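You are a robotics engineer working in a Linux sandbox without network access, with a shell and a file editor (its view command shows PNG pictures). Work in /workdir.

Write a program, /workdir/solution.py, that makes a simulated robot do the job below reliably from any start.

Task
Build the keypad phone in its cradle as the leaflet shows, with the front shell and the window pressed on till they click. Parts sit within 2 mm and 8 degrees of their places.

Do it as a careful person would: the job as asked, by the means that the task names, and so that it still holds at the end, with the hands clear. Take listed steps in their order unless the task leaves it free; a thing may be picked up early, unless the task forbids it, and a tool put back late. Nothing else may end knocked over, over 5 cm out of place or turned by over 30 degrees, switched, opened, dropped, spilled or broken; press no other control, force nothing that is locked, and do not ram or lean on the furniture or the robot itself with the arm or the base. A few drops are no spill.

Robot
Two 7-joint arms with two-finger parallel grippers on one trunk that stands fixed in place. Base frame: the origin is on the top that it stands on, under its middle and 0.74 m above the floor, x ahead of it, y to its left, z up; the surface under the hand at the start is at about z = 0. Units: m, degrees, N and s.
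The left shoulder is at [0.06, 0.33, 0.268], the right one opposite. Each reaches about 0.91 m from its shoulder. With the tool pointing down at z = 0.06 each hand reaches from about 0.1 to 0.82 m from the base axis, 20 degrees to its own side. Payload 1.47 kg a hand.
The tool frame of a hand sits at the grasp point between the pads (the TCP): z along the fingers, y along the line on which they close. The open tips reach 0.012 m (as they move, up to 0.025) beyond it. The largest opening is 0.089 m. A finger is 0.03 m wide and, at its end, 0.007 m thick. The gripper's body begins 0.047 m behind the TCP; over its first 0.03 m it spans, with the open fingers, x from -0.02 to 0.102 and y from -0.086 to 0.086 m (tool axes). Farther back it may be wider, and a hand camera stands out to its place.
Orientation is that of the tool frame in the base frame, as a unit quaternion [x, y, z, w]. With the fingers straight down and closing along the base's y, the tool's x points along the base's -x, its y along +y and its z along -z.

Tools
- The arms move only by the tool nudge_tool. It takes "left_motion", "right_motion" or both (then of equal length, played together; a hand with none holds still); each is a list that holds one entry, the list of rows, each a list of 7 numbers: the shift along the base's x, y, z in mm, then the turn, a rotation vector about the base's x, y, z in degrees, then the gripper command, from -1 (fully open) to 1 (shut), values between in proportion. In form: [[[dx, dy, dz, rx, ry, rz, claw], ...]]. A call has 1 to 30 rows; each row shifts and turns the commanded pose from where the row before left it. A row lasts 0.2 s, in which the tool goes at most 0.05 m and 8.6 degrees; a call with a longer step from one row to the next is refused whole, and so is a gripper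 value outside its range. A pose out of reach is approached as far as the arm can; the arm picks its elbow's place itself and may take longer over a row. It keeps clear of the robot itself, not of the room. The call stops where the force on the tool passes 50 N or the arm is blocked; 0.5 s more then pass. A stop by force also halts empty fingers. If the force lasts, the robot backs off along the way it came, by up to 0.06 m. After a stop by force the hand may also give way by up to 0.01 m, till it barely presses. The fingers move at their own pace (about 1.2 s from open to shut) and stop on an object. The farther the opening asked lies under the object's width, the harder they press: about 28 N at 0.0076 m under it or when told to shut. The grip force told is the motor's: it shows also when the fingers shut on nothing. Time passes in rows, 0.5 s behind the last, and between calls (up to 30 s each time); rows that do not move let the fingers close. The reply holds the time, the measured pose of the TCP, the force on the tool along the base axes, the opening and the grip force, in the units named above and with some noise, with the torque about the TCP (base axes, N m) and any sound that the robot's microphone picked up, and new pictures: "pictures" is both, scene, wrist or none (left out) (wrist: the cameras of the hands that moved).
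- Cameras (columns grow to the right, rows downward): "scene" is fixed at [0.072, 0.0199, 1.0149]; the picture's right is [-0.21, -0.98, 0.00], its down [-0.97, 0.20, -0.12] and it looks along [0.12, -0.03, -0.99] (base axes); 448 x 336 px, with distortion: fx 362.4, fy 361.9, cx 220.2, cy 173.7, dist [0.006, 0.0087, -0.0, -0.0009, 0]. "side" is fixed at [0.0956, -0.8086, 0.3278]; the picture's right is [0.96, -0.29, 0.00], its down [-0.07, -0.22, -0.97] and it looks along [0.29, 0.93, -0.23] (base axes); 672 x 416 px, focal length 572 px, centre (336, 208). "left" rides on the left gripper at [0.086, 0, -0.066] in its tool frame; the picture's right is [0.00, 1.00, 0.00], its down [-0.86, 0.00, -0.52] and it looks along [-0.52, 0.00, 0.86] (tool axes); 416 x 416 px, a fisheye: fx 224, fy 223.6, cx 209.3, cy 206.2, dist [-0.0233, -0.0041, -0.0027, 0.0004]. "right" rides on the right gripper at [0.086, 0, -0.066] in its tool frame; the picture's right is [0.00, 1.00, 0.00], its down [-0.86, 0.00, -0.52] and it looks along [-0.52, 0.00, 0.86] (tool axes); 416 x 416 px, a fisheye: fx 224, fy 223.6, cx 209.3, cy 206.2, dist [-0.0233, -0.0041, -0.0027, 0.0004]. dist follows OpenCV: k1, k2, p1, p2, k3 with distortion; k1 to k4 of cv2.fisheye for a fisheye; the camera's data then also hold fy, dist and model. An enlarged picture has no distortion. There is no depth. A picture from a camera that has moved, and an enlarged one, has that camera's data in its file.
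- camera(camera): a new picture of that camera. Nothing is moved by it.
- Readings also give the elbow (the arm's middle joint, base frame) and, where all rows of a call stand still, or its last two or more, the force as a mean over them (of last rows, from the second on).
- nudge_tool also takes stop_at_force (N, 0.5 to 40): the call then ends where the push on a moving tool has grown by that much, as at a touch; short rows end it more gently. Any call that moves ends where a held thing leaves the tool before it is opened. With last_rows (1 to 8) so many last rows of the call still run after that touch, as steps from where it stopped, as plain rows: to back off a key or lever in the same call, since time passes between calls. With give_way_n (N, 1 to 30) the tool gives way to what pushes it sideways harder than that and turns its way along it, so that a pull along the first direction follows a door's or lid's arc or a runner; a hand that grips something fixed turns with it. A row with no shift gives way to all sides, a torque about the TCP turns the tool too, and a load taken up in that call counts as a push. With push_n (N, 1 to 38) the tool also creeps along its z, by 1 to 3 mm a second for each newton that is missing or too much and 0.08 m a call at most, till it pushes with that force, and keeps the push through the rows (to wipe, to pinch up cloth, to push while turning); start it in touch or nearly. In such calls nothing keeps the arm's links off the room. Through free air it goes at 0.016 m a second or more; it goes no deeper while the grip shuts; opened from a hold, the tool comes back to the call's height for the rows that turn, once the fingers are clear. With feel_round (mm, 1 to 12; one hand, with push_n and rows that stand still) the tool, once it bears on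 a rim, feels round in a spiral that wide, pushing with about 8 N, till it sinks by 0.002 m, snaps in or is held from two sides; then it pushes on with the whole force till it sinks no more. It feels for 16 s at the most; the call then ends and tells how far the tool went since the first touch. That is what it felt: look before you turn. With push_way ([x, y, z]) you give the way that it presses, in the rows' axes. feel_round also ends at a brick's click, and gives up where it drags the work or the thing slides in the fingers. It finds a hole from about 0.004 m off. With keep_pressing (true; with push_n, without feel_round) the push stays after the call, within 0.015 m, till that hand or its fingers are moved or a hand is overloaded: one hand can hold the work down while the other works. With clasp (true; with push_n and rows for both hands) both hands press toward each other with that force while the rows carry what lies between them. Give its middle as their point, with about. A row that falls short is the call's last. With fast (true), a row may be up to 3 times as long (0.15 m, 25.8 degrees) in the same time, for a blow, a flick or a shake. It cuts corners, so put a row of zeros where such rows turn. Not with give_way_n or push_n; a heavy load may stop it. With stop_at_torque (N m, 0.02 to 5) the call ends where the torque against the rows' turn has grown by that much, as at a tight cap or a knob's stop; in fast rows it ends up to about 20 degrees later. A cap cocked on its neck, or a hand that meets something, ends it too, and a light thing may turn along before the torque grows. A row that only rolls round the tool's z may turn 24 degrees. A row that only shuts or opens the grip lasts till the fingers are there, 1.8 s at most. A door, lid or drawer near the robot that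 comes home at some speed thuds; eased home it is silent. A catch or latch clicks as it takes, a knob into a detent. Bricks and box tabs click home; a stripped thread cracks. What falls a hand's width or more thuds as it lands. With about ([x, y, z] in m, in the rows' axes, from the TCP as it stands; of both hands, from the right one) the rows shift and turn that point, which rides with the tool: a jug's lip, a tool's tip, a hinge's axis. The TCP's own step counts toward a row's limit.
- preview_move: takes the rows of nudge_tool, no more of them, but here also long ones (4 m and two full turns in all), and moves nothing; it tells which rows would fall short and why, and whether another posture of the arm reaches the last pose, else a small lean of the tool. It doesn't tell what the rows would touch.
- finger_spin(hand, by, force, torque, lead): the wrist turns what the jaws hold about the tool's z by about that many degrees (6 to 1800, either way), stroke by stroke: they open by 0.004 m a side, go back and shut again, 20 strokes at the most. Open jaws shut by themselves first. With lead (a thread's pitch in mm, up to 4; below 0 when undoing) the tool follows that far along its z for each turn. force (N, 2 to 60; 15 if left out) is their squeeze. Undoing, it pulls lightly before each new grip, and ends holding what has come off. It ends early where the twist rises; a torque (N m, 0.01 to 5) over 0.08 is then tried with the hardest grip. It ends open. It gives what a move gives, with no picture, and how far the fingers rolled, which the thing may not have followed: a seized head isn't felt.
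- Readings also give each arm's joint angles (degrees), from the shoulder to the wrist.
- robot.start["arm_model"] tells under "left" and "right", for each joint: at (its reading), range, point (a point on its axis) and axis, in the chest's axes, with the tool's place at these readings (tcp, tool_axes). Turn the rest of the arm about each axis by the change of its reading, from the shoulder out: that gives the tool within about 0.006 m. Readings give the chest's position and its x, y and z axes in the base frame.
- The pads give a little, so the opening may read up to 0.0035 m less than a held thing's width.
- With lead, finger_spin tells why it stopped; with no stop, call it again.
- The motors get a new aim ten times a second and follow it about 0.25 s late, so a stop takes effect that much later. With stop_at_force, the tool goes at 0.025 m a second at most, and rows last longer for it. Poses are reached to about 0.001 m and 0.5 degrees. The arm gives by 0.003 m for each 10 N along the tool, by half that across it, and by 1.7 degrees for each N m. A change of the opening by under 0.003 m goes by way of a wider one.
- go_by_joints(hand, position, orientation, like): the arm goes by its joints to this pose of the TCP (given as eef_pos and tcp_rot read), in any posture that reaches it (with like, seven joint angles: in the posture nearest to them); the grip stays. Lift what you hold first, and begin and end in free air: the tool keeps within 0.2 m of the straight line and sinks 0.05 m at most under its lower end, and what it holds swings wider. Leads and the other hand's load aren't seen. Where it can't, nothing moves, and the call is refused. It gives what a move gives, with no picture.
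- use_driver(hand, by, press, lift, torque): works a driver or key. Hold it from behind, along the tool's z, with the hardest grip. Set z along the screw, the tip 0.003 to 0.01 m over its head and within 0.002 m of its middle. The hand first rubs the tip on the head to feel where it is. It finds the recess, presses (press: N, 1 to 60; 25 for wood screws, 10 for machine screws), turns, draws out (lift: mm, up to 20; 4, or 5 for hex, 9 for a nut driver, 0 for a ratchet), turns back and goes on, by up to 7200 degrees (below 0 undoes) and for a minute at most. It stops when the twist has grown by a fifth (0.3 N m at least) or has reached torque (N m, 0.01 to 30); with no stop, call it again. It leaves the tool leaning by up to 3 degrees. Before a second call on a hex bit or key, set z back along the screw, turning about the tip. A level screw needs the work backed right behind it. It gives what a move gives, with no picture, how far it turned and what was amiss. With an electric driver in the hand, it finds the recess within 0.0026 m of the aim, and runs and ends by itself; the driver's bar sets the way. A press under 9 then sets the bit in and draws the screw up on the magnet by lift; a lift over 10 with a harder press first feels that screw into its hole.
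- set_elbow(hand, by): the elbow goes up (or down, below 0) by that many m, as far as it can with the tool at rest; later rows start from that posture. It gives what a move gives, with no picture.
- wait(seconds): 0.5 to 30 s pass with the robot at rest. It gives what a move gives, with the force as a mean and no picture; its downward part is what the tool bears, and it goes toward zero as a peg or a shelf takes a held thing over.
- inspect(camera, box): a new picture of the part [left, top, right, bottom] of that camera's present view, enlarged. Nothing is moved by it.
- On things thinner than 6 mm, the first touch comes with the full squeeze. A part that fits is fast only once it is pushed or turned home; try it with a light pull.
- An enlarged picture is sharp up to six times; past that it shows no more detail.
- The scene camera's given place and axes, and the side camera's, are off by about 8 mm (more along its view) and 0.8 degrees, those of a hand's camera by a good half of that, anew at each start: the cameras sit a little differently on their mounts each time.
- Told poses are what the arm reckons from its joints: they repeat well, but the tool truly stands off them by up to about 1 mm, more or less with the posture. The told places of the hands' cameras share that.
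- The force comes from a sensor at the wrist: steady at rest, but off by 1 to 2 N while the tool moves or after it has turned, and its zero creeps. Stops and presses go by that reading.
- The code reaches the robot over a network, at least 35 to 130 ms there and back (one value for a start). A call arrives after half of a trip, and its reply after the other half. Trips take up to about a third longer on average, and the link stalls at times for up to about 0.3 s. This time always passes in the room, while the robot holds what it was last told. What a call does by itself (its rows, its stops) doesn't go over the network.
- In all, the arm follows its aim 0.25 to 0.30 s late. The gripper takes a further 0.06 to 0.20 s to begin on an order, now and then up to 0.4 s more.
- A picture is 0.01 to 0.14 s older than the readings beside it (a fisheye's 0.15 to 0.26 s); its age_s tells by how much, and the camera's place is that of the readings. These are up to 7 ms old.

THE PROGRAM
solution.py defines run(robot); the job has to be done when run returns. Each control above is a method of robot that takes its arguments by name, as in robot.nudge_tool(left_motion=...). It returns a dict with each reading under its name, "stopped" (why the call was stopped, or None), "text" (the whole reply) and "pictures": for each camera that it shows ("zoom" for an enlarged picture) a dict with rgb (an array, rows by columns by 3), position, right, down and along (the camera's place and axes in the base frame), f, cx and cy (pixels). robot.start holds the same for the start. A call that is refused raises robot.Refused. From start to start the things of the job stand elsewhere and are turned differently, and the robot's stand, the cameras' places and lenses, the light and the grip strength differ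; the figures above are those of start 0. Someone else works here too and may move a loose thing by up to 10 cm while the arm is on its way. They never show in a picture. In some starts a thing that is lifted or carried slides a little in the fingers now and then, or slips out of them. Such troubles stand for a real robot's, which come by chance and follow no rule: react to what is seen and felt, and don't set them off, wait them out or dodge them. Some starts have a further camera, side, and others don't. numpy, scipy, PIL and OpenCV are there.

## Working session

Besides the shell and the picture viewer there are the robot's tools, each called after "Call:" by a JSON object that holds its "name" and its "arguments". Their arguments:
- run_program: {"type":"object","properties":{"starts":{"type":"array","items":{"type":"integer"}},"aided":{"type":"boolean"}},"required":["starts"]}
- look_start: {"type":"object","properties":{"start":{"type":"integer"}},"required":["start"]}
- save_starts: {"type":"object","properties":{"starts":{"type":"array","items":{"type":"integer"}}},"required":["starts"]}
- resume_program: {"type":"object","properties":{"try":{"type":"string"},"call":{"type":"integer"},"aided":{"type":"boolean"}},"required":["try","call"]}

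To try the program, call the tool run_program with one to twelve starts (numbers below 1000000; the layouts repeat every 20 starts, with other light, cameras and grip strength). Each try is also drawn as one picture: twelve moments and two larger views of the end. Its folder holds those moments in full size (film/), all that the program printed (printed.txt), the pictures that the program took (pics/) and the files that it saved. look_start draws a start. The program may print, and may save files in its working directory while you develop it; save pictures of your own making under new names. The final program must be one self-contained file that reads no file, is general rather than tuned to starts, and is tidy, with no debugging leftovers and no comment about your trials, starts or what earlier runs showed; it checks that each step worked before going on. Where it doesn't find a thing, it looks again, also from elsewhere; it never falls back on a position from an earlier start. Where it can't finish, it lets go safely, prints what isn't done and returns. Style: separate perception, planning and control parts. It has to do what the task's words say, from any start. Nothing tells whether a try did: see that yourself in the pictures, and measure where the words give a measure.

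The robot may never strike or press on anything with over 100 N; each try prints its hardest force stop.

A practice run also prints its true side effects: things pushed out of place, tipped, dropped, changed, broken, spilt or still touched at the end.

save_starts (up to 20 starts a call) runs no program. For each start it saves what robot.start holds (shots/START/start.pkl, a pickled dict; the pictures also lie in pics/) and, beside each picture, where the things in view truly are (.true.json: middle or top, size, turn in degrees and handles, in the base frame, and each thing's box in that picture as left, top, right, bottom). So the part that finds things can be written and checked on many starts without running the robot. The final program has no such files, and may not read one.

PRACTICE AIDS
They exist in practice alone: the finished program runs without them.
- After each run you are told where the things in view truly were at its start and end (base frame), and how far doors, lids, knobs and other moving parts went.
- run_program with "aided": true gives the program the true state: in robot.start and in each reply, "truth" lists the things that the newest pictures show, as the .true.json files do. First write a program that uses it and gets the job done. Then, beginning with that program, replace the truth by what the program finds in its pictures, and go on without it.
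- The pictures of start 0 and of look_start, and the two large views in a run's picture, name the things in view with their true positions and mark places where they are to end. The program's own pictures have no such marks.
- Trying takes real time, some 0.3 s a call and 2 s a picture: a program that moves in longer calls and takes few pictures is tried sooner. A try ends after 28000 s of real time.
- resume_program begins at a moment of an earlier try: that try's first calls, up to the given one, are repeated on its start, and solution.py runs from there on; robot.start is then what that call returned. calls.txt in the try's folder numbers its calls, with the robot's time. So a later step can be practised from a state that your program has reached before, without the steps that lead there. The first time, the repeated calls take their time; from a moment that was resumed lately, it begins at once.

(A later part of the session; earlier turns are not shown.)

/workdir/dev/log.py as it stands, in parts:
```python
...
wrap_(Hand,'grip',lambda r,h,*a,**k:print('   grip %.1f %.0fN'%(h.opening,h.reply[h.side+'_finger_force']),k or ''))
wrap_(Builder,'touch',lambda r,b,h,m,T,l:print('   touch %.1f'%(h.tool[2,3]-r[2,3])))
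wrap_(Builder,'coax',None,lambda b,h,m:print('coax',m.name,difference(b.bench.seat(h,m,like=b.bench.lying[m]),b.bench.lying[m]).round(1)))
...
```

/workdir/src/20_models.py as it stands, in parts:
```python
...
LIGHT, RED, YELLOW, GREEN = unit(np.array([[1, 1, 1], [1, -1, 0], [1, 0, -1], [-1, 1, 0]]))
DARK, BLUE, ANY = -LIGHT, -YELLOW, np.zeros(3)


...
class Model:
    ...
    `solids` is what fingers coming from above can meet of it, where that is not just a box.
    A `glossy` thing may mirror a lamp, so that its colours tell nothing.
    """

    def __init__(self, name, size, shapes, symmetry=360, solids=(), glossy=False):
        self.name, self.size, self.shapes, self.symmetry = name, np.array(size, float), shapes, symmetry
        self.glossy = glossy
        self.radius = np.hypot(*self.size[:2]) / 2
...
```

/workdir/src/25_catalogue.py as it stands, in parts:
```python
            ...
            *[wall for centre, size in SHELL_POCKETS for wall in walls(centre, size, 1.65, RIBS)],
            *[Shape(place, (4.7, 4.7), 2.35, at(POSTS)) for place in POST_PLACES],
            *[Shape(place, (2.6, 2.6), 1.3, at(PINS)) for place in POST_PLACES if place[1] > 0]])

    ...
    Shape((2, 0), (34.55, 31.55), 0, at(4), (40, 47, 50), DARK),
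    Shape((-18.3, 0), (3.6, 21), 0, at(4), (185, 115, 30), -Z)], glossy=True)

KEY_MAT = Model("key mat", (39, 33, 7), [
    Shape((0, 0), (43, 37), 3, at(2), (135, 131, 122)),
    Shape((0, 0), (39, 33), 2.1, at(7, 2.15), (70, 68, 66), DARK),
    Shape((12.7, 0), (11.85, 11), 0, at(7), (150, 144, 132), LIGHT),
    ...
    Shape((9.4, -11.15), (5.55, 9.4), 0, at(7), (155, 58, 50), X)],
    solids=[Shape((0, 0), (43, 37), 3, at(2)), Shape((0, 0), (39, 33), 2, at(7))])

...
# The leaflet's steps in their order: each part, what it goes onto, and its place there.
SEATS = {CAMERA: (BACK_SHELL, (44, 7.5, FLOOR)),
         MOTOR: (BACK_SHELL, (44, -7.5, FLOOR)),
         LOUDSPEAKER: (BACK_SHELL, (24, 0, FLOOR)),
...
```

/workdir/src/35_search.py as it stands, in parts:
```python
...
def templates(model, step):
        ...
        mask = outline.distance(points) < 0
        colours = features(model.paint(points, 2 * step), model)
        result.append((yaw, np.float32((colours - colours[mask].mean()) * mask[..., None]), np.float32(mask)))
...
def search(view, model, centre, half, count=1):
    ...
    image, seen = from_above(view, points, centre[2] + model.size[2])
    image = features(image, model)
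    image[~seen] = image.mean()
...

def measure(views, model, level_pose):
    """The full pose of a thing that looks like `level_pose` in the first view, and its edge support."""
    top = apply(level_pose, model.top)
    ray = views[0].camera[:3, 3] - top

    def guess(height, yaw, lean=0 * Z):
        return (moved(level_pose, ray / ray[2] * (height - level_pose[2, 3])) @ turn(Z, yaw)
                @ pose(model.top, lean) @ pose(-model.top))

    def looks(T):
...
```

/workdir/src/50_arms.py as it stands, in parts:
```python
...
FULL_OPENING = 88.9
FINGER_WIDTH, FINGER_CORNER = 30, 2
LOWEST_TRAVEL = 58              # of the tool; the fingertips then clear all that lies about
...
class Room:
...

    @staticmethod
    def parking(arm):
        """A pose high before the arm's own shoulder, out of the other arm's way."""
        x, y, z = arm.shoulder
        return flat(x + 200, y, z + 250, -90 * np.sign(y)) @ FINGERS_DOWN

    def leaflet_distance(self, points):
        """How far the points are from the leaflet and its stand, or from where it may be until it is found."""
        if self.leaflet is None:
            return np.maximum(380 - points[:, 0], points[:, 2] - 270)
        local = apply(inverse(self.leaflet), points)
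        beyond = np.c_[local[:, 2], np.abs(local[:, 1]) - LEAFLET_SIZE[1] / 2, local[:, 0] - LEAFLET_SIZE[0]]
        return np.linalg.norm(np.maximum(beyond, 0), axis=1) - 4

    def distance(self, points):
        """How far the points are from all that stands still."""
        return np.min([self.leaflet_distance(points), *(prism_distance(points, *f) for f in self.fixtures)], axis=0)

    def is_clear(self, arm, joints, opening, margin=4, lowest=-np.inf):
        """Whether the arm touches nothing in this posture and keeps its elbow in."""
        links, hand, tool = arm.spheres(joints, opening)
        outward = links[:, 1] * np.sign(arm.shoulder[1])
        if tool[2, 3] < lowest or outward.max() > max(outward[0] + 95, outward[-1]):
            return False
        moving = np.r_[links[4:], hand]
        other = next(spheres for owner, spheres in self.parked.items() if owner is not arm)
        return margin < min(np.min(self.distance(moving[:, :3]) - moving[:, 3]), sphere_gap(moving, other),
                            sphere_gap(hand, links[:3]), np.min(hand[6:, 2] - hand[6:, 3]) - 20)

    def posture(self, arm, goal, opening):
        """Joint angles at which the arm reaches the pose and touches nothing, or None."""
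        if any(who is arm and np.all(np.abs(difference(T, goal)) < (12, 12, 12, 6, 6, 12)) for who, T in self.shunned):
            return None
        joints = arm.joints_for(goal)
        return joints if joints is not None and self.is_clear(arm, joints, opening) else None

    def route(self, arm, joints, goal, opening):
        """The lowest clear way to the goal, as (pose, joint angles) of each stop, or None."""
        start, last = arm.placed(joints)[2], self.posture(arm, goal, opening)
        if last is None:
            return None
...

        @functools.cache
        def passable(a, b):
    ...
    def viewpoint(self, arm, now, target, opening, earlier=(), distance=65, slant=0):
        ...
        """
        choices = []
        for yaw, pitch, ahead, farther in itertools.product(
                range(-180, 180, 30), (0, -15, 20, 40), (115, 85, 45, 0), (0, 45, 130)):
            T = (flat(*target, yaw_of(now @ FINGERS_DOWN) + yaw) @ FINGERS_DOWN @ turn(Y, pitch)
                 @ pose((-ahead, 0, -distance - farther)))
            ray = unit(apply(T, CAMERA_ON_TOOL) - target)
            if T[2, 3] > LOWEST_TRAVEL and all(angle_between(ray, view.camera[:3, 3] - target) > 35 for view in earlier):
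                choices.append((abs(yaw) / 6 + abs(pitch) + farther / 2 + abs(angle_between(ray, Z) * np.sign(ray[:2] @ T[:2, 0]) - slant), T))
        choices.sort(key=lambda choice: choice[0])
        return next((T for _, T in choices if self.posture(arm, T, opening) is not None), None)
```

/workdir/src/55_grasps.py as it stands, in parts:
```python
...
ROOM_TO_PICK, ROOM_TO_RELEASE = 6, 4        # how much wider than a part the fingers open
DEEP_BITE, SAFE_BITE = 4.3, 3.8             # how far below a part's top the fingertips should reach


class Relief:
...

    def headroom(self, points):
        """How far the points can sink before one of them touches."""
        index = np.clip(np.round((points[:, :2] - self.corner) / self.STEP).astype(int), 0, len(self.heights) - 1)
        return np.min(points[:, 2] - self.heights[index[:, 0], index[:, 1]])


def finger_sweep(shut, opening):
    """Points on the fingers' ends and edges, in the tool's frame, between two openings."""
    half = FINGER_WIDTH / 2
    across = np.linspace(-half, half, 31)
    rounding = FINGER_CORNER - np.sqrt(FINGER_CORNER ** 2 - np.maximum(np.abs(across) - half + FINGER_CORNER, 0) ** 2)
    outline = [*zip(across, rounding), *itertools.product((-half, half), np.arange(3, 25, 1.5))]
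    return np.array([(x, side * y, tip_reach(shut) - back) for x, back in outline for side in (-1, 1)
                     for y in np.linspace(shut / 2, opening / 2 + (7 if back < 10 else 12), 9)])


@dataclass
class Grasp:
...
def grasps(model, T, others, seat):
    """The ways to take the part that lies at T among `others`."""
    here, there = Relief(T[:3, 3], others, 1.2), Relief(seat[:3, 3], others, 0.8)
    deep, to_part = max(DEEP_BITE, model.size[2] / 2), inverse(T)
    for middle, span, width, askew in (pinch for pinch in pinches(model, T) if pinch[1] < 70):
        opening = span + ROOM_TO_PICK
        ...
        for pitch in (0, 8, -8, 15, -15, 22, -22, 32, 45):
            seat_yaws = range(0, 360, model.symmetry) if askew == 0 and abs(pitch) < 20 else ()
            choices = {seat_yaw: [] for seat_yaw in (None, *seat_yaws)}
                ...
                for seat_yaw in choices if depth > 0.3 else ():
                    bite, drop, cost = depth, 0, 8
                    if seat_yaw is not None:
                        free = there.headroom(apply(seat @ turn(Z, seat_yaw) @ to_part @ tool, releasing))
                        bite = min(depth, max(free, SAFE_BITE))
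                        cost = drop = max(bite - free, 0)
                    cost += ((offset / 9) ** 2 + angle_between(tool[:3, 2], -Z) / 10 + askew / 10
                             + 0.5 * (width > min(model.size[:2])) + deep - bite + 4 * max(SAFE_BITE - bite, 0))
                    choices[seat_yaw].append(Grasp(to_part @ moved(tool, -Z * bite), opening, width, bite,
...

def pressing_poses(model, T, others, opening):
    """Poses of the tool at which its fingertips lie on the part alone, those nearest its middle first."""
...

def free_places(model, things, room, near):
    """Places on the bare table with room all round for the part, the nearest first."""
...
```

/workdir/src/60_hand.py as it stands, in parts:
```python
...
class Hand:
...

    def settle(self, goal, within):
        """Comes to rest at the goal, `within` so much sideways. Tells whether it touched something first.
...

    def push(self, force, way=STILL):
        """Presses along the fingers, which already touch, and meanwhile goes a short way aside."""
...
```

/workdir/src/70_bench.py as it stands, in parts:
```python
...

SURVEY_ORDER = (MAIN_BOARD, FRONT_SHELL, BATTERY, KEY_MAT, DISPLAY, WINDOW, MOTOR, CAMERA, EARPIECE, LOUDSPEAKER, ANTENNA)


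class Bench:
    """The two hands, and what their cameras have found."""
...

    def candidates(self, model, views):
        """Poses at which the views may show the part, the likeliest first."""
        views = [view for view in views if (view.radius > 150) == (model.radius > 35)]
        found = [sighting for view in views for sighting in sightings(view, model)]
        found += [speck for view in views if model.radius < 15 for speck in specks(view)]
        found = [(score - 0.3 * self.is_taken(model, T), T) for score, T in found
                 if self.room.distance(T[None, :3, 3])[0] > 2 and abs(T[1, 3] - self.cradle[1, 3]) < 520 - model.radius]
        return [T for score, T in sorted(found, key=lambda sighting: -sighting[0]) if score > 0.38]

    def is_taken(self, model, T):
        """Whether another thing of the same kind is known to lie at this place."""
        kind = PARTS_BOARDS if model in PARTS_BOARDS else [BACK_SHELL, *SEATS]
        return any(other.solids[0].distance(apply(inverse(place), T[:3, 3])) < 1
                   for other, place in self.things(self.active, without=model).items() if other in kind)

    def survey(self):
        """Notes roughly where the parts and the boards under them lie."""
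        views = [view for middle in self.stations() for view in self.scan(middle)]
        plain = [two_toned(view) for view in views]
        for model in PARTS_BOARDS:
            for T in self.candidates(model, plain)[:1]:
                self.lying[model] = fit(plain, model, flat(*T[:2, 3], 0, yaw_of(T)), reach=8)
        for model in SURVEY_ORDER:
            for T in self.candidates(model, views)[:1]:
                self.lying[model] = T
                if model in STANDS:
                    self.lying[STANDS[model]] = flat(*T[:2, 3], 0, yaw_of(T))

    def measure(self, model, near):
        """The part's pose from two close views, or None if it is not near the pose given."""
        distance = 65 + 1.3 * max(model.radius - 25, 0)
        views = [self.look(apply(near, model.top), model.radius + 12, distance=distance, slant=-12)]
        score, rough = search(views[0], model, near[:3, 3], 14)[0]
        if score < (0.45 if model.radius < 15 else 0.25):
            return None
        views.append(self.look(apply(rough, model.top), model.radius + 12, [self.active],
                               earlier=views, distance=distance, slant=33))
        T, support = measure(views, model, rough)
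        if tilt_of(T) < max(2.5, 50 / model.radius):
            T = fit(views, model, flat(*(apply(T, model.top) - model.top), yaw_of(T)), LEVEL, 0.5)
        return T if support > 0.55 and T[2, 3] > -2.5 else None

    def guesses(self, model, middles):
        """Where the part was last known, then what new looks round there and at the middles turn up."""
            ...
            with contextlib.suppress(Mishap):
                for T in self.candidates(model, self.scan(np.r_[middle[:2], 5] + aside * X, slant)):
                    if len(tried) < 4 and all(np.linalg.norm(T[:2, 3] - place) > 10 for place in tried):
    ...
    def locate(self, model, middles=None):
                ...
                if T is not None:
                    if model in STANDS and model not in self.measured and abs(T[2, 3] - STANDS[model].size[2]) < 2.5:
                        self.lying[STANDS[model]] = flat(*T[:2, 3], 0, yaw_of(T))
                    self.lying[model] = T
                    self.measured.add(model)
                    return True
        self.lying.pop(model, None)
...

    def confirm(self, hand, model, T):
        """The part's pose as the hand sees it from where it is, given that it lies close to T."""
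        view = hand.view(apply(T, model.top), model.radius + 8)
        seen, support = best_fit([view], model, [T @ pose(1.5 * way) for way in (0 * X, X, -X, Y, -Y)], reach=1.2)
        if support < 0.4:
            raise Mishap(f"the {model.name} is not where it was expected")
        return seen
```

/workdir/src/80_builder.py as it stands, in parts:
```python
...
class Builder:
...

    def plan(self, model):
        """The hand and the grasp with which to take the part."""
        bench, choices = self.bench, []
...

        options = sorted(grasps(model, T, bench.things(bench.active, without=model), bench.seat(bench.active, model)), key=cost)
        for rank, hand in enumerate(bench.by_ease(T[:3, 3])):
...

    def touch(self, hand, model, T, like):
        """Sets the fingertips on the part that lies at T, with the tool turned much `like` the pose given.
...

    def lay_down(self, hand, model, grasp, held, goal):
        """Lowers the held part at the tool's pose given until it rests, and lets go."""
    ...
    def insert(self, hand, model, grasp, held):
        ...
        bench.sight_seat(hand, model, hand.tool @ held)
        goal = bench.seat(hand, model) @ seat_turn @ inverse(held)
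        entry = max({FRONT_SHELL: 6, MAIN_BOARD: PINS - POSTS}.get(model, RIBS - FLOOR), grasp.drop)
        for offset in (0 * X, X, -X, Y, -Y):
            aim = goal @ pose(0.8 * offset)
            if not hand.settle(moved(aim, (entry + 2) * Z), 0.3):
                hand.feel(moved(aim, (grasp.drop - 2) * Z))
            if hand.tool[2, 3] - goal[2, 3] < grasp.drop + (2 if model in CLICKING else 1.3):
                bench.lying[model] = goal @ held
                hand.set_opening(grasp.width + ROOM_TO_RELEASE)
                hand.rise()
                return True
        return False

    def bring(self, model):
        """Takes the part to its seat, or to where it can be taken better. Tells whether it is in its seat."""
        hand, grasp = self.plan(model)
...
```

View /workdir/v/a.png

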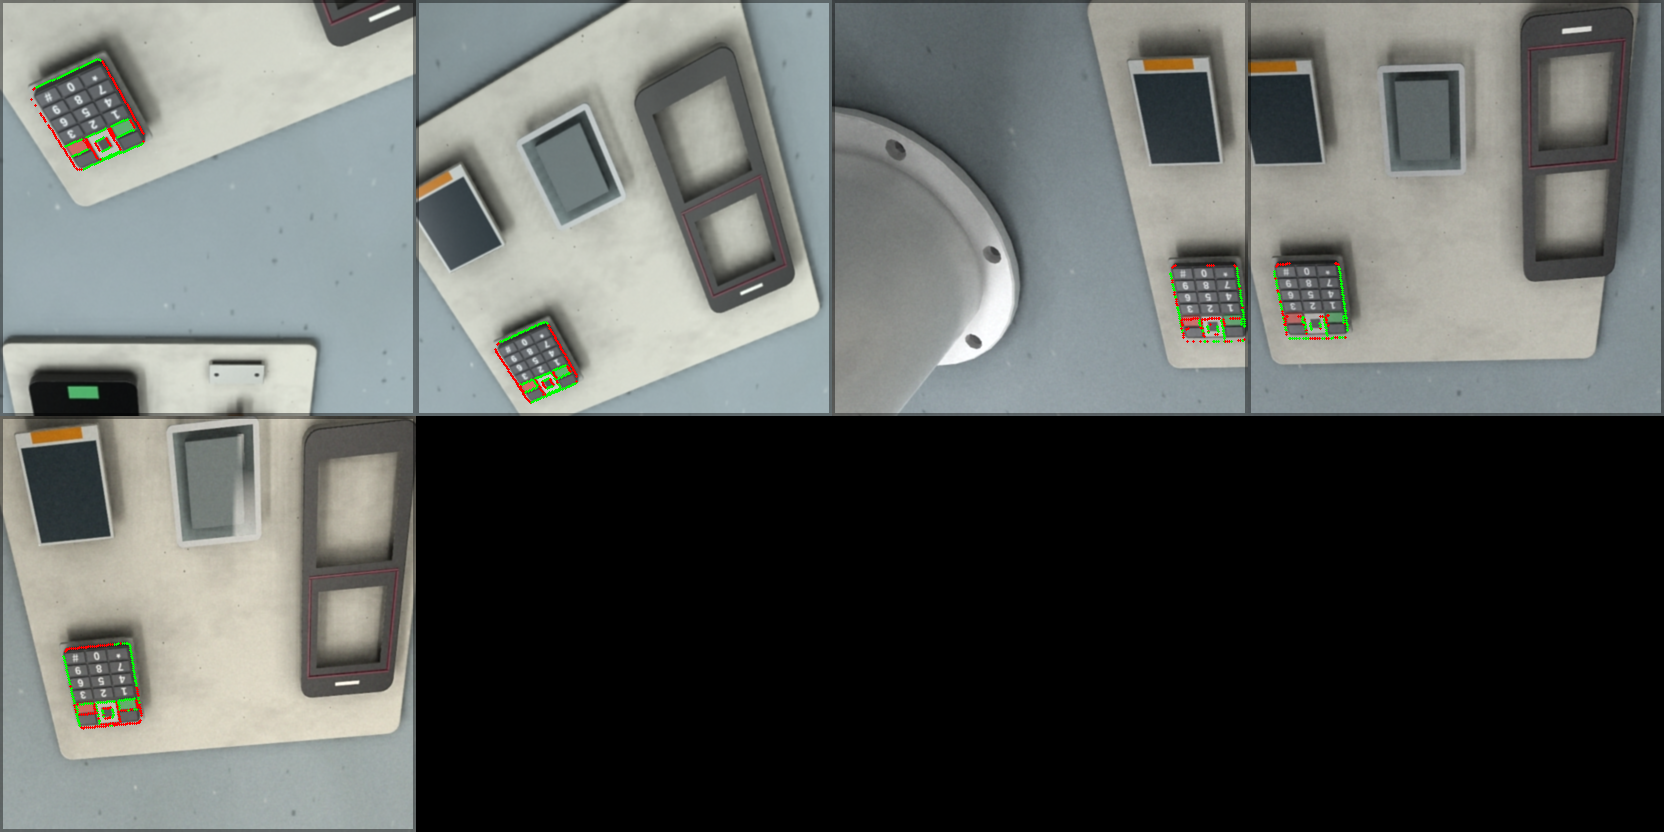

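```bash
cd /workdir && cat > /tmp/a.py <<'E'
exec(open('/workdir/dev/lib.py').read())
K=KEY_MAT
def var(ground,lip,keys,size=(51,45)):
    sh=[Shape((0,0),size,3,at(0),ground),Shape((0,0),(43,37),3,at(2),lip)]+[copy.copy(s) for s in K.shapes[1:]]
    sh[2].colour=keys
    return Model('k',K.size,sh,solids=K.solids)
Ms=[K,var((150,147,135),(100,98,92),(75,73,70)),var((135,135,128),(90,88,84),(80,78,76)),var((125,125,118),(100,98,92),(75,73,70),(55,49))]
for run in sorted(glob.glob('runs/01[45]_*')):
    run=run[5:];V=load(run);t=truth_of(int(run[-2:]))
    S=[v for v in V[:50] if v.radius==100][:27];p=t[K][:3,3];out=[]
    for m in Ms:
        best=0;false=0
        for v in S:
            if np.abs(v.target-p)[:2].max()<130:
                for s,T in sightings(v,m):
                    if np.linalg.norm(T[:2,3]-p[:2])<9: best=max(best,s)
                    elif np.linalg.norm(T[:2,3]-p[:2])>25: false=max(false,s)
        close=[v for v in V if abs(v.radius-K.radius-12)<.01 and np.linalg.norm(v.target[:2]-p[:2])<12][:1]
        out.append('%.2f/%.2f %s'%(best,false,['%.2f'%search(v,m,p,14)[0][0] for v in close]))
    print(run,out,flush=True)
E
python3 /tmp/a.py
```

```text
014_start22 ["0.75/0.55 ['0.55']", "0.00/0.59 ['0.63']", "0.00/0.57 ['0.63']", "0.80/0.59 ['0.68']"]
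014_start25 ['0.73/0.55 []', '0.54/0.62 []', '0.52/0.59 []', '0.39/0.60 []']
014_start38 ['0.74/0.57 []', '0.53/0.59 []', '0.51/0.56 []', '0.52/0.60 []']
014_start40 ["0.73/0.56 ['0.64']", "0.57/0.59 ['0.76']", "0.55/0.56 ['0.75']", "0.51/0.60 ['0.80']"]
015_start21 ["0.75/0.57 ['0.54']", "0.85/0.63 ['0.70']", "0.86/0.58 ['0.70']", "0.88/0.64 ['0.74']"]
015_start23 ["0.79/0.65 ['0.50']", "0.86/0.74 ['0.65']", "0.86/0.71 ['0.65']", "0.89/0.75 ['0.71']"]
015_start24 ['0.76/0.58 []', '0.85/0.57 []', '0.86/0.50 []', '0.88/0.59 []']
015_start25 ["0.73/0.56 ['0.55']", "0.55/0.62 ['0.65']", "0.42/0.59 ['0.65']", "0.79/0.61 ['0.70']"]
015_start26 ["0.77/0.60 ['0.68']", "0.83/0.62 ['0.77']", "0.83/0.60 ['0.75']", "0.85/0.62 ['0.80']"]
015_start27 ['0.41/0.55 []', '0.00/0.55 []', '0.00/0.52 []', '0.00/0.55 []']
015_start28 ['0.81/0.72 []', '0.88/0.66 []', '0.88/0.63 []', '0.91/0.67 []']
015_start29 ["0.80/0.63 ['0.63']", "0.86/0.62 ['0.73']", "0.87/0.60 ['0.73']", "0.89/0.63 ['0.79']"]
015_start30 ["0.78/0.56 ['0.65']", "0.84/0.60 ['0.76']", "0.84/0.58 ['0.75']", "0.86/0.60 ['0.79']"]
015_start31 ["0.40/0.56 ['0.54']", "0.51/0.59 ['0.66']", "0.49/0.57 ['0.66']", "0.51/0.58 ['0.70']"]
015_start32 ["0.00/0.71 ['0.61']", "0.00/0.75 ['0.70']", "0.00/0.72 ['0.70']", "0.00/0.75 ['0.75']"]
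015_start38 ['0.73/0.57 []', '0.55/0.59 []', '0.52/0.56 []', '0.54/0.59 []']
```

```bash
cd /workdir && cat > /tmp/b.py <<'E'
exec(open('/tmp/a.py').read().split('for run in')[0])
V=load('015_32');v=V[40];p=truth_of(32)[K];print(v.target,desc(p))
for m in (Ms[0],Ms[3]):
    print([('%.2f'%s,desc(T)) for s,T in search(v,m,v.target,95,6)])
    print([('%.2f'%s,desc(T)) for s,T in search(v,m,v.target+7*Z,95,6)])
    print([('%.2f'%s,desc(T)) for s,T in sightings(v,m)])
E
python3 /tmp/b.py | sed 's/  */ /g; s/ t0.0//g'
```

```text
[ 300. -326.58 5. ] [ 246. -334. 12.] y-85.0
[('0.59', '[ 238.27 -253.14 5. ] y-84.0'), ('0.54', '[ 293.61 -253.14 5. ] y-174.0'), ('0.53', '[ 378.76 -321.26 5. ] y96.0'), ('0.48', '[ 353.22 -327.64 5. ] y-174.0'), ('0.46', '[ 251.04 -311.68 5. ] y90.0'), ('0.46', '[ 358.54 -288.26 5. ] y-78.0')]
[('0.56', '[ 243.59 -249.95 12. ] y0.0'), ('0.54', '[ 303.19 -247.82 12. ] y-84.0'), ('0.53', '[ 376.63 -319.13 12. ] y96.0'), ('0.48', '[ 351.09 -323.39 12. ] y180.0'), ('0.47', '[ 249.98 -308.49 12. ] y96.0'), ('0.46', '[ 357.47 -286.13 12. ] y-78.0')]
[('0.53', '[ 235.48 -256.82 0. ] y-85.6'), ('0.42', '[ 293.58 -253.48 3.28] y-175.5'), ('0.41', '[ 378.61 -321.83 3.77] y94.3'), ('0.38', '[ 354. -326.1 5.21] y-175.4')]
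[('0.68', '[ 243.59 -251.01 5. ] y6.0'), ('0.63', '[ 247.85 -323.39 5. ] y-174.0'), ('0.58', '[ 303.19 -248.88 5. ] y-90.0'), ('0.52', '[ 377.7 -321.26 5. ] y90.0'), ('0.48', '[ 352.15 -325.51 5. ] y180.0'), ('0.45', '[ 358.54 -288.26 5. ] y-84.0')]
[('0.68', '[ 244.65 -249.95 12. ] y6.0'), ('0.63', '[ 248.91 -320.19 12. ] y-174.0'), ('0.58', '[ 304.26 -245.69 12. ] y-72.0'), ('0.50', '[ 375.57 -318.06 12. ] y90.0'), ('0.47', '[ 350.02 -322.32 12. ] y180.0'), ('0.43', '[ 356.41 -285.07 12. ] y-84.0')]
[('0.57', '[ 244.16 -249.1 12. ] y4.5'), ('0.55', '[ 249.97 -318.77 12. ] y-175.6'), ('0.55', '[ 303.42 -249.04 6.95] y-85.6'), ('0.40', '[ 378.65 -321.89 3.63] y94.3')]
```

```bash
cd /workdir && cat > /tmp/b.py <<'E'
exec(open('/tmp/a.py').read().split('for run in')[0])
ims=[]
for r,i in (('015_32',40),('015_27',39),('015_31',39)):
    v=load(r)[i];im,seen=from_above(v,grid(v.target,125,0.7),19);im[~seen]*=.3;ims.append(im.astype(np.uint8)[...,::-1])
show(ims)
E
python3 /tmp/b.py
```

```text
(no output)
```

View /workdir/v/a.png

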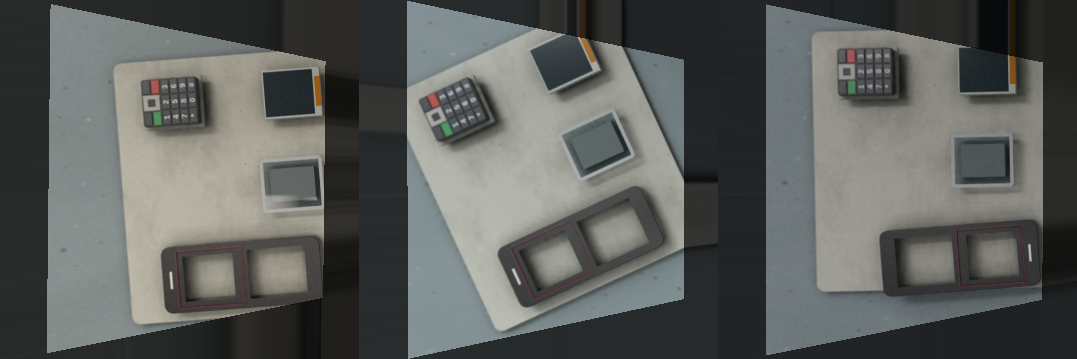

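```bash
cd /workdir && cat > /tmp/b.py <<'E'
s=open('/tmp/a.py').read();a,b=s.split('for run in')
exec(a)
def mk(m,w):
    m=copy.copy(m);m.w=w;return m
Ms=[mk(K,4),mk(Ms[3],3),mk(Ms[3],5)]
def features(image,model):
    return (image+(model.w-1)*(image@RED)[...,None]*RED).astype(np.float32)
exec('for run in'+b.replace('01[45]','015'))
E
python3 /tmp/b.py | tr -d "\"'[]"
```

```text
015_start21 0.88/0.45 0.76, 0.91/0.56 0.78, 0.93/0.49 0.83
015_start23 0.89/0.45 0.72, 0.91/0.68 0.75, 0.93/0.45 0.80
015_start24 0.87/0.33 , 0.90/0.51 , 0.92/0.43 
015_start25 0.86/0.38 0.72, 0.82/0.53 0.73, 0.87/0.43 0.77
015_start26 0.88/0.42 0.83, 0.87/0.56 0.82, 0.89/0.47 0.84
015_start27 0.83/0.39 , 0.77/0.45 , 0.82/0.37 
015_start28 0.91/0.60 , 0.92/0.53 , 0.93/0.40 
015_start29 0.89/0.40 0.79, 0.91/0.55 0.82, 0.93/0.41 0.85
015_start30 0.88/0.44 0.79, 0.87/0.52 0.77, 0.87/0.45 0.76
015_start31 0.79/0.42 0.72, 0.75/0.49 0.73, 0.81/0.35 0.79
015_start32 0.84/0.46 0.77, 0.79/0.47 0.77, 0.84/0.39 0.81
015_start38 0.85/0.47 , 0.81/0.52 , 0.83/0.45 
```

```bash
cd /workdir && cat > /tmp/e.py <<'E'
exec(open('/workdir/dev/ed.py').read())
# ---- models
sub('20','DARK, BLUE, ANY = -LIGHT, -YELLOW, np.zeros(3)\n','''DARK, ANY = -LIGHT, np.zeros(3)


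def red_and_green(image):
    """The image with its reds and greens made to stand out."""
    return image + 4 * (image @ RED)[..., None] * RED


def edge_ways(image):
    """How the image's edges run. This still tells a glossy thing when it mirrors a lamp."""
    along_x, along_y = np.gradient(image, axis=(0, 1))
    slopes = along_x + 1j * along_y
    ways = np.sum(slopes ** 2, axis=2) / (np.sum(np.abs(slopes) ** 2, axis=2) + 150)
    return np.dstack([ways.real, ways.imag, np.zeros_like(ways.real)])
''')
sub('20','''    A `glossy` thing may mirror a lamp, so that its colours tell nothing.
''','''    `features` makes of an image what the thing is best told by.
''')
sub('20','solids=(), glossy=False):','solids=(), features=np.asarray):')
sub('20','self.glossy = glossy','self.features = features')
s=open('/workdir/src/25_catalogue.py').read().replace('glossy=True','features=edge_ways');open('/workdir/src/25_catalogue.py','w').write(s)
sub('25','''    Shape((0, 0), (43, 37), 3, at(2), (135, 131, 122)),
    Shape((0, 0), (39, 33), 2.1, at(7, 2.15), (70, 68, 66), DARK),''','''    Shape((0, 0), (55, 49), 3, at(0), (125, 125, 118)),
    Shape((0, 0), (43, 37), 3, at(2), (100, 98, 92)),
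    Shape((0, 0), (39, 33), 2.1, at(7, 2.15), (75, 73, 70), DARK),''')
sub('25','Shape((0, 0), (39, 33), 2, at(7))])','Shape((0, 0), (39, 33), 2, at(7))], features=red_and_green)')
sub('25','''SEATS = {CAMERA: (BACK_SHELL, (44, 7.5, FLOOR)),
         MOTOR: (BACK_SHELL, (44, -7.5, FLOOR)),''','''SEATS = {MOTOR: (BACK_SHELL, (44, -7.5, FLOOR)),
         CAMERA: (BACK_SHELL, (44, 7.5, FLOOR)),''')
sub('25','''            *[Shape(place, (4.7, 4.7), 2.35, at(POSTS)) for place in POST_PLACES],
''','''            *[Shape(place, (4.7, 4.7), 2.35, at(POSTS + 1)) for place in POST_PLACES],
''')
between('35','def features(image','@functools.cache','')
sub('35','features(model.paint(points, 2 * step), model)','model.features(model.paint(points, 2 * step))')
sub('35','image = features(image, model)','image = np.float32(model.features(image))')
sub('35','''    top = apply(level_pose, model.top)
    ray = views[0].camera[:3, 3] - top

    def guess(height, yaw, lean=0 * Z):
        return (moved(level_pose, ray / ray[2] * (height - level_pose[2, 3])) @ turn(Z, yaw)
                @ pose(model.top, lean) @ pose(-model.top))
''','''    def guess(height, yaw, lean=0 * Z):
        return at_height(views[0], model, level_pose, height) @ turn(Z, yaw) @ pose(model.top, lean) @ pose(-model.top)
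''')
sub('35','def measure(views','''def at_height(view, model, T, height):
    """The pose at the given height that looks like the pose T in the view."""
    ray = view.camera[:3, 3] - apply(T, model.top)
    return moved(T, ray / ray[2] * (height - T[2, 3]))


def measure(views''')
# ---- arms
sub('50','FINGER_WIDTH, FINGER_CORNER = 30, 2','FINGER_WIDTH = 30')
between('50','''        choices = []
        for yaw, pitch, ahead''','        choices.sort(','''        choices = []
        places = [(115, 0), (85, 0), (45, 0), (0, 0), (95, 65), (95, -65)]
        for yaw, pitch, (ahead, aside), farther in itertools.product(
                range(-180, 180, 30), (0, -15, 20, 40), places, (0, 45, 130)):
            T = (flat(*target, yaw_of(now @ FINGERS_DOWN) + yaw) @ FINGERS_DOWN @ turn(Y, pitch)
                 @ pose((-ahead, aside, -distance - farther)))
            ray = unit(apply(T, CAMERA_ON_TOOL) - target)
            apart = min([40, *(angle_between(ray, view.camera[:3, 3] - target) for view in earlier)])
            off_slant = abs(angle_between(ray, Z) * np.sign(ray[:2] @ T[:2, 0]) - slant)
            if T[2, 3] > LOWEST_TRAVEL and apart > 20:
                choices.append((abs(yaw) / 6 + abs(pitch) + abs(aside) / 5 + farther / 2 + off_slant - 2 * apart, T))
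''')
# ---- grasps
sub('55','''DEEP_BITE, SAFE_BITE = 4.3, 3.8             # how far below a part's top the fingertips should reach
''','''BITE = 4.2                                  # how far below a part's top the fingertips should reach
CLEARANCE = 0.6                             # of opening fingers over the phone, which they would drag along
''')
between('55','def finger_sweep(','@dataclass','''def finger_sweep(shut, opening):
    """Points on the fingers' ends and edges, in the tool's frame, between two openings."""
    half = FINGER_WIDTH / 2
    outline = [(x, 0) for x in np.linspace(-half, half, 31)]
    outline += itertools.product((-half, half), np.arange(1.5, 25, 1.5))
    outline += [(x, 7) for x in np.linspace(-half, half, 11)]
    return np.array([(x, side * y, tip_reach(shut) - back) for x, back in outline for side in (-1, 1)
                     for y in np.linspace(shut / 2, opening / 2 + (6.5 if back < 7 else 12), 9)])


''')
sub('55','''    """The ways to take the part that lies at T among `others`."""
    here, there = Relief(T[:3, 3], others, 1.2), Relief(seat[:3, 3], others, 0.8)
    deep, to_part = max(DEEP_BITE, model.size[2] / 2), inverse(T)
''','''    """The ways to take the part that lies at T among `others`, and to bring it to its seat if one is given."""
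    here = Relief(T[:3, 3], others, 1.2)
    there = Relief(seat[:3, 3], others, 0.8) if seat is not None and tilt_of(T) < 0.1 else None
    deep, shallow, to_part = max(BITE, model.size[2] / 2), min(BITE, model.size[2] + 2.7), inverse(T)
''')
sub('55','if askew == 0 and abs(pitch) < 20 else ()','if there and askew == 0 and abs(pitch) < 20 else ()')
sub('55','''to_part @ tool, releasing))
                        bite = min(depth, max(free, SAFE_BITE))''','''to_part @ tool, releasing)) - CLEARANCE
                        bite = min(depth, max(free, shallow))''')
sub('55','bite, drop, cost = depth, 0, 8','bite, drop, cost = depth, 0, 10')
sub('55','4 * max(SAFE_BITE - bite, 0))','6 * max(3.7 - bite, 0))')
between('55','def pressing_poses(','def free_places','''def touching_opening(model):
    """How far apart the fingertips are when they lie on the part."""
    return 37 if model is FRONT_SHELL else max(min(model.size[:2]) - 18, 0)


def touching(model, T, tool):
    """The tool's pose straight above or below the one given at which the fingertips lie on the part."""
    tips = finger_sweep(*[touching_opening(model)] * 2)
    return moved(tool, -Z * Relief(T[:3, 3], {model: T}, 0).headroom(apply(tool, tips)))


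def pressing_poses(model, T, others):
    """Poses of the tool at which its fingertips lie on the part alone, with how far off its middle."""
    around, tips = Relief(T[:3, 3], others, 1.3), finger_sweep(*[touching_opening(model)] * 2)
    places = sorted((np.hypot(x, 3 * y), x, y) for x in range(-12, 13, 2) for y in range(-4, 5, 2))
    for heading in (0, 180, 90, 270):
        middle = touching(model, T, flat(*apply(T, model.top), yaw_of(T) + heading) @ FINGERS_DOWN)
        for aside, x, y in places:
            if around.headroom(apply(middle @ pose((x, y, 0)), tips)) > -0.2:
                yield aside, middle @ pose((x, y, 0))
                break


def resting_height(model, T, others):
    """The height of what a level part, seen at about the pose T, lies on."""
    relief = Relief(T[:3, 3], others, 0)
    heights = relief.under(grid(T[:3, 3], min(model.size[:2]) / 2, 1).reshape(-1, 2))
    nearest = heights[np.argmin(np.abs(heights - T[2, 3]))]
    return nearest if T[2, 3] - nearest < 5 else T[2, 3]


''')
sub('55','''    def headroom(self, points):
        """How far the points can sink before one of them touches."""
        index = np.clip(np.round((points[:, :2] - self.corner) / self.STEP).astype(int), 0, len(self.heights) - 1)
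        return np.min(points[:, 2] - self.heights[index[:, 0], index[:, 1]])
''','''    def under(self, points):
        index = np.clip(np.round((points[:, :2] - self.corner) / self.STEP).astype(int), 0, len(self.heights) - 1)
        return self.heights[index[:, 0], index[:, 1]]

    def headroom(self, points):
        """How far the points can sink before one of them touches."""
        return np.min(points[:, 2] - self.under(points))
''')
# ---- hand
between('60','    def settle(self','    def push(','''    def settle(self, goal, sideways, upward=np.inf):
        """Comes to rest at the goal, within so many mm each way. Tells whether it was stopped by a touch.

        The arm ignores tiny steps, so each correction goes with a little hop.
        """
        touches, hop = [self.feel(goal, step=4)], np.r_[2 * Z, 0, 0, 0]
        for leniency in np.linspace(1, 2.2, 13):
            error = difference(goal, self.tool)
            is_there = np.linalg.norm(error[:2]) < sideways * leniency and abs(error[2]) < upward * leniency
            if touches[-2:] == [True, True] or is_there and not touches[-1]:
                break
            touches.append(bool(self.play([0.7 * error + hop, -hop], stop_at_force=4)))
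        self.aim = self.tool if touches[-1] else goal
        return touches[-1]

''')
# ---- bench
sub('70','''SURVEY_ORDER = (MAIN_BOARD, FRONT_SHELL, BATTERY, KEY_MAT, DISPLAY, WINDOW, MOTOR, CAMERA, EARPIECE, LOUDSPEAKER, ANTENNA)


''','')
between('70','    def candidates(self','    def guesses(self','''    def candidates(self, model, views):
        """Poses at which the views may show the part, with their scores, the likeliest first."""
        views = [view for view in views if (view.radius > 150) == (model.radius > 35)]
        found = [sighting for view in views for sighting in sightings(view, model)]
        found += [speck for view in views if model.radius < 15 for speck in specks(view)]
        found = [(score - 0.3 * self.is_taken(model, T), T) for score, T in found
                 if self.room.distance(T[None, :3, 3])[0] > 2 and abs(T[1, 3] - self.cradle[1, 3]) < 520 - model.radius]
        return sorted((sighting for sighting in found if sighting[0] > 0.38), key=lambda sighting: -sighting[0])

    def is_taken(self, model, T):
        """Whether another thing of the same kind is known to lie at this place."""
        kind = PARTS_BOARDS if model in PARTS_BOARDS else [BACK_SHELL, *SEATS]
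        return any(other.solids[0].distance(apply(inverse(place), T[:3, 3])) < 1
                   for other, place in self.things(self.active, without=model).items() if other in kind)

    def survey(self):
        """Notes roughly where the parts and the boards under them lie, going by the surest sightings first."""
        views = [view for middle in self.stations() for view in self.scan(middle)]
        plain = [two_toned(view) for view in views]
        for model in PARTS_BOARDS:
            for _, T in self.candidates(model, plain)[:1]:
                self.lying[model] = fit(plain, model, flat(*T[:2, 3], 0, yaw_of(T)), reach=8)
        found = [(score, model, T) for model in SEATS for score, T in self.candidates(model, views)]
        for score, model, T in sorted(found, key=lambda sighting: -sighting[0]):
            if model not in self.lying and not self.is_taken(model, T) and (score > 0.6 or model.radius < 15):
                self.lying[model] = T
                if model in STANDS:
                    self.lying[STANDS[model]] = flat(*T[:2, 3], 0, yaw_of(T))

    def measure(self, model, near):
        """The part's pose from close by, from two sides if there is room. None if it is not near the pose given."""
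        how = {"radius": model.radius + 12, "distance": 65 + 1.3 * max(model.radius - 25, 0)}
        views = [self.look(apply(near, model.top), slant=-12, **how)]
        score, rough = search(views[0], model, near[:3, 3], 14)[0]
        if score < (0.45 if model.radius < 15 else 0.25):
            return None
        with contextlib.suppress(Mishap):
            views.append(self.look(apply(rough, model.top), hands=[self.active], earlier=views, slant=33, **how))
        T, support = measure(views, model, rough)
        if support < 0.55 or T[2, 3] < -5:
            return None
        if tilt_of(T) > max(2.5, 55 / model.radius):
            return T
        T = fit(views, model, flat(*(apply(T, model.top) - model.top), yaw_of(T)), LEVEL, 0.5)
        if model in STANDS and model not in self.measured and abs(T[2, 3] - STANDS[model].size[2]) < 3:
            self.lying[STANDS[model]] = flat(*T[:2, 3], 0, yaw_of(T))
        self.measured.add(model)
        return at_height(views[0], model, T, resting_height(model, T, self.things(self.active, without=model)))

''')
sub('70','for T in self.candidates(model, self.scan(','for _, T in self.candidates(model, self.scan(')
sub('70','''                    if model in STANDS and model not in self.measured and abs(T[2, 3] - STANDS[model].size[2]) < 2.5:
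                        self.lying[STANDS[model]] = flat(*T[:2, 3], 0, yaw_of(T))
                    self.lying[model] = T
                    self.measured.add(model)
''','''                    self.lying[model] = T
''')
between('70','    def confirm(self',None,'''    def confirm(self, hand, model, T):
        """The part's pose as the hand sees it from where it is, given that it lies close to T."""
        top = apply(T, model.top)
        view = hand.view(top, model.radius + 8)
        found = apply(search(view, model, top - model.top, 7)[0][1], model.top)
        shifts = [found - top, *(T[:3, :3] @ way * 1.5 for way in (0 * X, X, -X, Y, -Y))]
        seen, support = best_fit([view], model, [moved(T, shift) for shift in shifts], reach=1.2)
        if support < 0.4:
            raise Mishap(f"the {model.name} is not where it was expected")
        return seen
''')
# ---- builder
sub('80','''    def plan(self, model):
        """The hand and the grasp with which to take the part."""''','''    def plan(self, model, seat=None):
        """The hand and the grasp with which to take the part, if possible right to the seat given."""''')
sub('80','without=model), bench.seat(bench.active, model)), key=cost)','without=model), seat), key=cost)')
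between('80','    def touch(self','    def lay_down','''    @staticmethod
    def touch(hand, model, goal):
        """Sets the fingertips on the part. Returns how far above the goal they met it."""
        hand.set_opening(touching_opening(model))
        hand.travel(hovering(goal))
        if not hand.settle(moved(goal, 4 * Z), 0.7) and not hand.feel(moved(goal, -3.5 * Z)):
            raise Mishap(f"the fingers did not meet the {model.name}")
        return hand.tool[2, 3] - goal[2, 3]

    def pressing_pose(self, hand, model, T):
        """The handiest pose for pressing on the part that lies at T."""
        choices = [(aside + np.linalg.norm(difference(goal, hand.tool)[3:]) / 12, goal)
                   for aside, goal in pressing_poses(model, T, self.bench.things(hand, without=model))
                   if hand.can_reach(goal, touching_opening(model))]
        if not choices:
            raise Mishap(f"the fingers cannot get at the {model.name}")
        return min(choices, key=lambda choice: choice[0])[1]

    def pick(self, hand, model, grasp):
        """Takes the part up, and returns its pose in the tool's frame.

        Touch tells a part's height better than sight does, so one bound for its seat is felt first.
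        """
        bench, T = self.bench, self.bench.lying[model]
        bench.use(hand)
        self.failed_grips.append(T @ grasp.tool)
        if grasp.seat_yaw is not None:
            T = moved(T, Z * self.touch(hand, model, touching(model, T, T @ grasp.tool)))
            hand.rise()
        hand.set_opening(grasp.opening)
        hand.travel(hovering(T @ grasp.tool))
        T = bench.lying[model] = bench.confirm(hand, model, T)
        goal, scraping = T @ grasp.tool, grasp.bite < 3
        if not hand.settle(goal @ pose(-(grasp.bite + 2.5) * Z), 0.6):
            if scraping or grasp.seat_yaw is None:
                hand.feel(moved(goal, -1.5 * Z))
            else:
                hand.settle(goal, 0.7, 0.35)
        if hand.tool[2, 3] - goal[2, 3] > 1:
            raise Mishap(f"something is in the fingers' way beside the {model.name}")
        hand.grip(model, grasp.width, **({"push_n": 6} if scraping else {}))
        held = inverse(hand.tool) @ T
        self.failed_grips.pop()
        hand.rise()
        return moved(held, -Y * apply(held, model.top)[1])

''')
between('80','''        goal = bench.seat(hand, model) @ seat_turn @ inverse(held)
        entry''','    def bring(','''        goal = bench.seat(hand, model) @ seat_turn @ inverse(held)
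        if not (self.poise(hand, goal, grasp.drop) if grasp.drop else self.feel_in(hand, goal)):
            return False
        bench.lying[model] = goal @ held
        hand.set_opening(grasp.width + ROOM_TO_RELEASE)
        hand.rise()
        return True

    @staticmethod
    def poise(hand, goal, drop):
        """Holds a part just over its pocket, touching nothing. Tells whether that worked."""
        hand.settle(moved(goal, (drop + 3) * Z), 0.8)
        return any(not hand.settle(moved(goal, (drop + higher) * Z), 0.3, 0.4) for higher in (0, 0.5, 1))

    @staticmethod
    def feel_in(hand, goal):
        """Lowers a part onto its seat, trying a little to each side if it catches. Tells whether that worked."""
        for way in (0 * X, X, -X, Y, -Y):
            aim = goal @ pose(0.8 * way)
            if not hand.settle(moved(aim, 7 * Z), 0.3):
                hand.feel(moved(aim, -2 * Z))
            if hand.tool[2, 3] - goal[2, 3] < (2 if hand.load in CLICKING else 1.3):
                return True
        return False

''')
sub('80','''        hand, grasp = self.plan(model)
        try:''','''        hand, grasp = self.plan(model, self.bench.seat(self.bench.active, model))
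        try:''')
sub('80','self.touch(hand, model, T, hand.tool)','self.touch(hand, model, self.pressing_pose(hand, model, T))')
sub('80','''        expected = self.touch(hand, model, bench.seat(hand, model, like=T), hand.tool)
''','''        expected = self.pressing_pose(hand, model, bench.seat(hand, model, like=T))
        self.touch(hand, model, expected)
''')
s=open('/workdir/dev/log.py').read()
s=s.replace("wrap_(Builder,'touch',lambda r,b,h,m,T,l:print('   touch %.1f'%(h.tool[2,3]-r[2,3])))","""_tc=Builder.touch
def touch(*a):
    r=_tc(*a);print('   touch %.1f'%r);return r
Builder.touch=staticmethod(touch)
def _st(r,h,goal,s,u=9):
    if u<9: print('   settle',r,len(TRACE)-h.n0,difference(h.tool,goal)[:3].round(1))
wrap_(Hand,'settle',_st,lambda h,*a:setattr(h,'n0',len(TRACE)))
Mishap.__init__=lambda s,*a:(Exception.__init__(s,*a),print('   !',str(a[0])[:50]))[0]""")
open('/workdir/dev/log.py','w').write(s)
E
python3 /tmp/e.py && python3 dev/build.py log && python3 dev/chk.py; cat > dev/planall.py <<'E'
exec(open('/workdir/dev/lib.py').read())
class R:
    Refused=Exception
def mk(s):
    r=R();r.start=pickle.load(open(f'/workdir/shots/{s}/start.pkl','rb'));b=Builder(r);B=b.bench;t=truth_of(s);L=layout(s)
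    B.room.leaflet=true_leaflet(s);B.cradle=t[BACK_SHELL]
    for h in B.hands: h.phone=B.cradle
    B.active=B.hands[0]
    for m,T in t.items():
        if m is not BACK_SHELL: B.lying[m]=T
        if m in STANDS: B.lying[STANDS[m]]=flat(*T[:2,3],0,yaw_of(T))
    for m,k in zip(PARTS_BOARDS,('parts board L','parts board R')):
        if k in L: B.lying[m]=flat(*np.array(L[k]['centre'][:2])*1000,0,L[k]['yaw'])
    return b
if __name__=='__main__':
  for s in map(int,sys.argv[1:]):
    b=mk(s);B=b.bench;out=[];t0=time.time()
    for m in SEATS:
        if m in B.lying:
            T=B.lying[m];vs=''
            for h in B.by_ease(T[:3,3]):
                g=B.room.viewpoint(h.arm,h.tool,T[:3,3]+m.top,60,slant=-12)
                if g is not None:
                    v=R();v.camera=g@pose(CAMERA_ON_TOOL);g2=B.room.viewpoint(h.arm,g,T[:3,3]+m.top,60,earlier=[v],slant=33)
                    vs=h.side[0]+('1' if g2 is None else '');break
            try: h,g=b.plan(m,B.seat(B.active,m));out.append('%s %s>%s w%.0f b%.1f d%.1f o%.0f p%.0f%s'%(m.name[:3],vs or 'NOVIEW',h.side[0],g.width,g.bite,g.drop,apply(inverse(g.tool),m.top)[0],180-tilt_of(g.tool),' ASIDE'*(g.seat_yaw is None)))
            except Mishap as e: out.append(str(e))
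            B.lying.pop(m)
        b.pressing_pose(B.by_ease(B.cradle[:3,3])[0],m,B.seat(B.active,m))
        B.built[m]=inverse(B.cradle)@B.seat(B.active,m)
    print(s,round(time.time()-t0),' | '.join(out),flush=True)
E
python3 dev/planall.py 0 4 7 10
```

```text
unused globals ['GOLD', 'GREEN', 'PINS']
1757 lines; long: 16
0 15 vib l>l w6 b4.2 d1.8 o-12 p0 | cam l>l w9 b4.0 d3.4 o9 p8 | lou l>l w22 b4.2 d1.8 o-2 p0 | ant r>r w7 b4.2 d2.3 o0 p0 | bat l>l w53 b4.2 d0.0 o-6 p0 ASIDE | mai l>l w42 b3.8 d0.0 o-0 p0 | ear l>l w6 b3.7 d1.8 o0 p0 | dis l>l w35 b4.2 d2.3 o0 p0 | key l>l w33 b4.2 d0.0 o0 p0 | fro l>l w47 b5.1 d0.0 o0 p0 | dis l>l w38 b4.2 d3.5 o0 p0
4 13 vib r>r w6 b4.2 d1.8 o-12 p0 | cam r>r w9 b4.0 d3.4 o9 p8 | lou l>r w22 b3.7 d2.3 o7 p8 | ant r>r w7 b4.2 d2.3 o0 p0 | bat l>l w34 b4.2 d2.3 o0 p0 | mai l>l w42 b3.8 d0.0 o0 p0 | dis l>l w35 b4.2 d2.3 o0 p0 | key l>l w33 b4.2 d0.0 o0 p0 | fro l>l w47 b5.1 d0.0 o0 p0 | dis l>l w38 b4.2 d3.5 o0 p0Traceback (most recent call last):
  File "/workdir/dev/planall.py", line 17, in <module>
    b=mk(s);B=b.bench;out=[];t0=time.time()
  File "/workdir/dev/planall.py", line 6, in mk
    B.room.leaflet=true_leaflet(s);B.cradle=t[BACK_SHELL]
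                                            ~^^^^^^^^^^^^
KeyError: <__main__.Model object at 0x7fd979767620>
```

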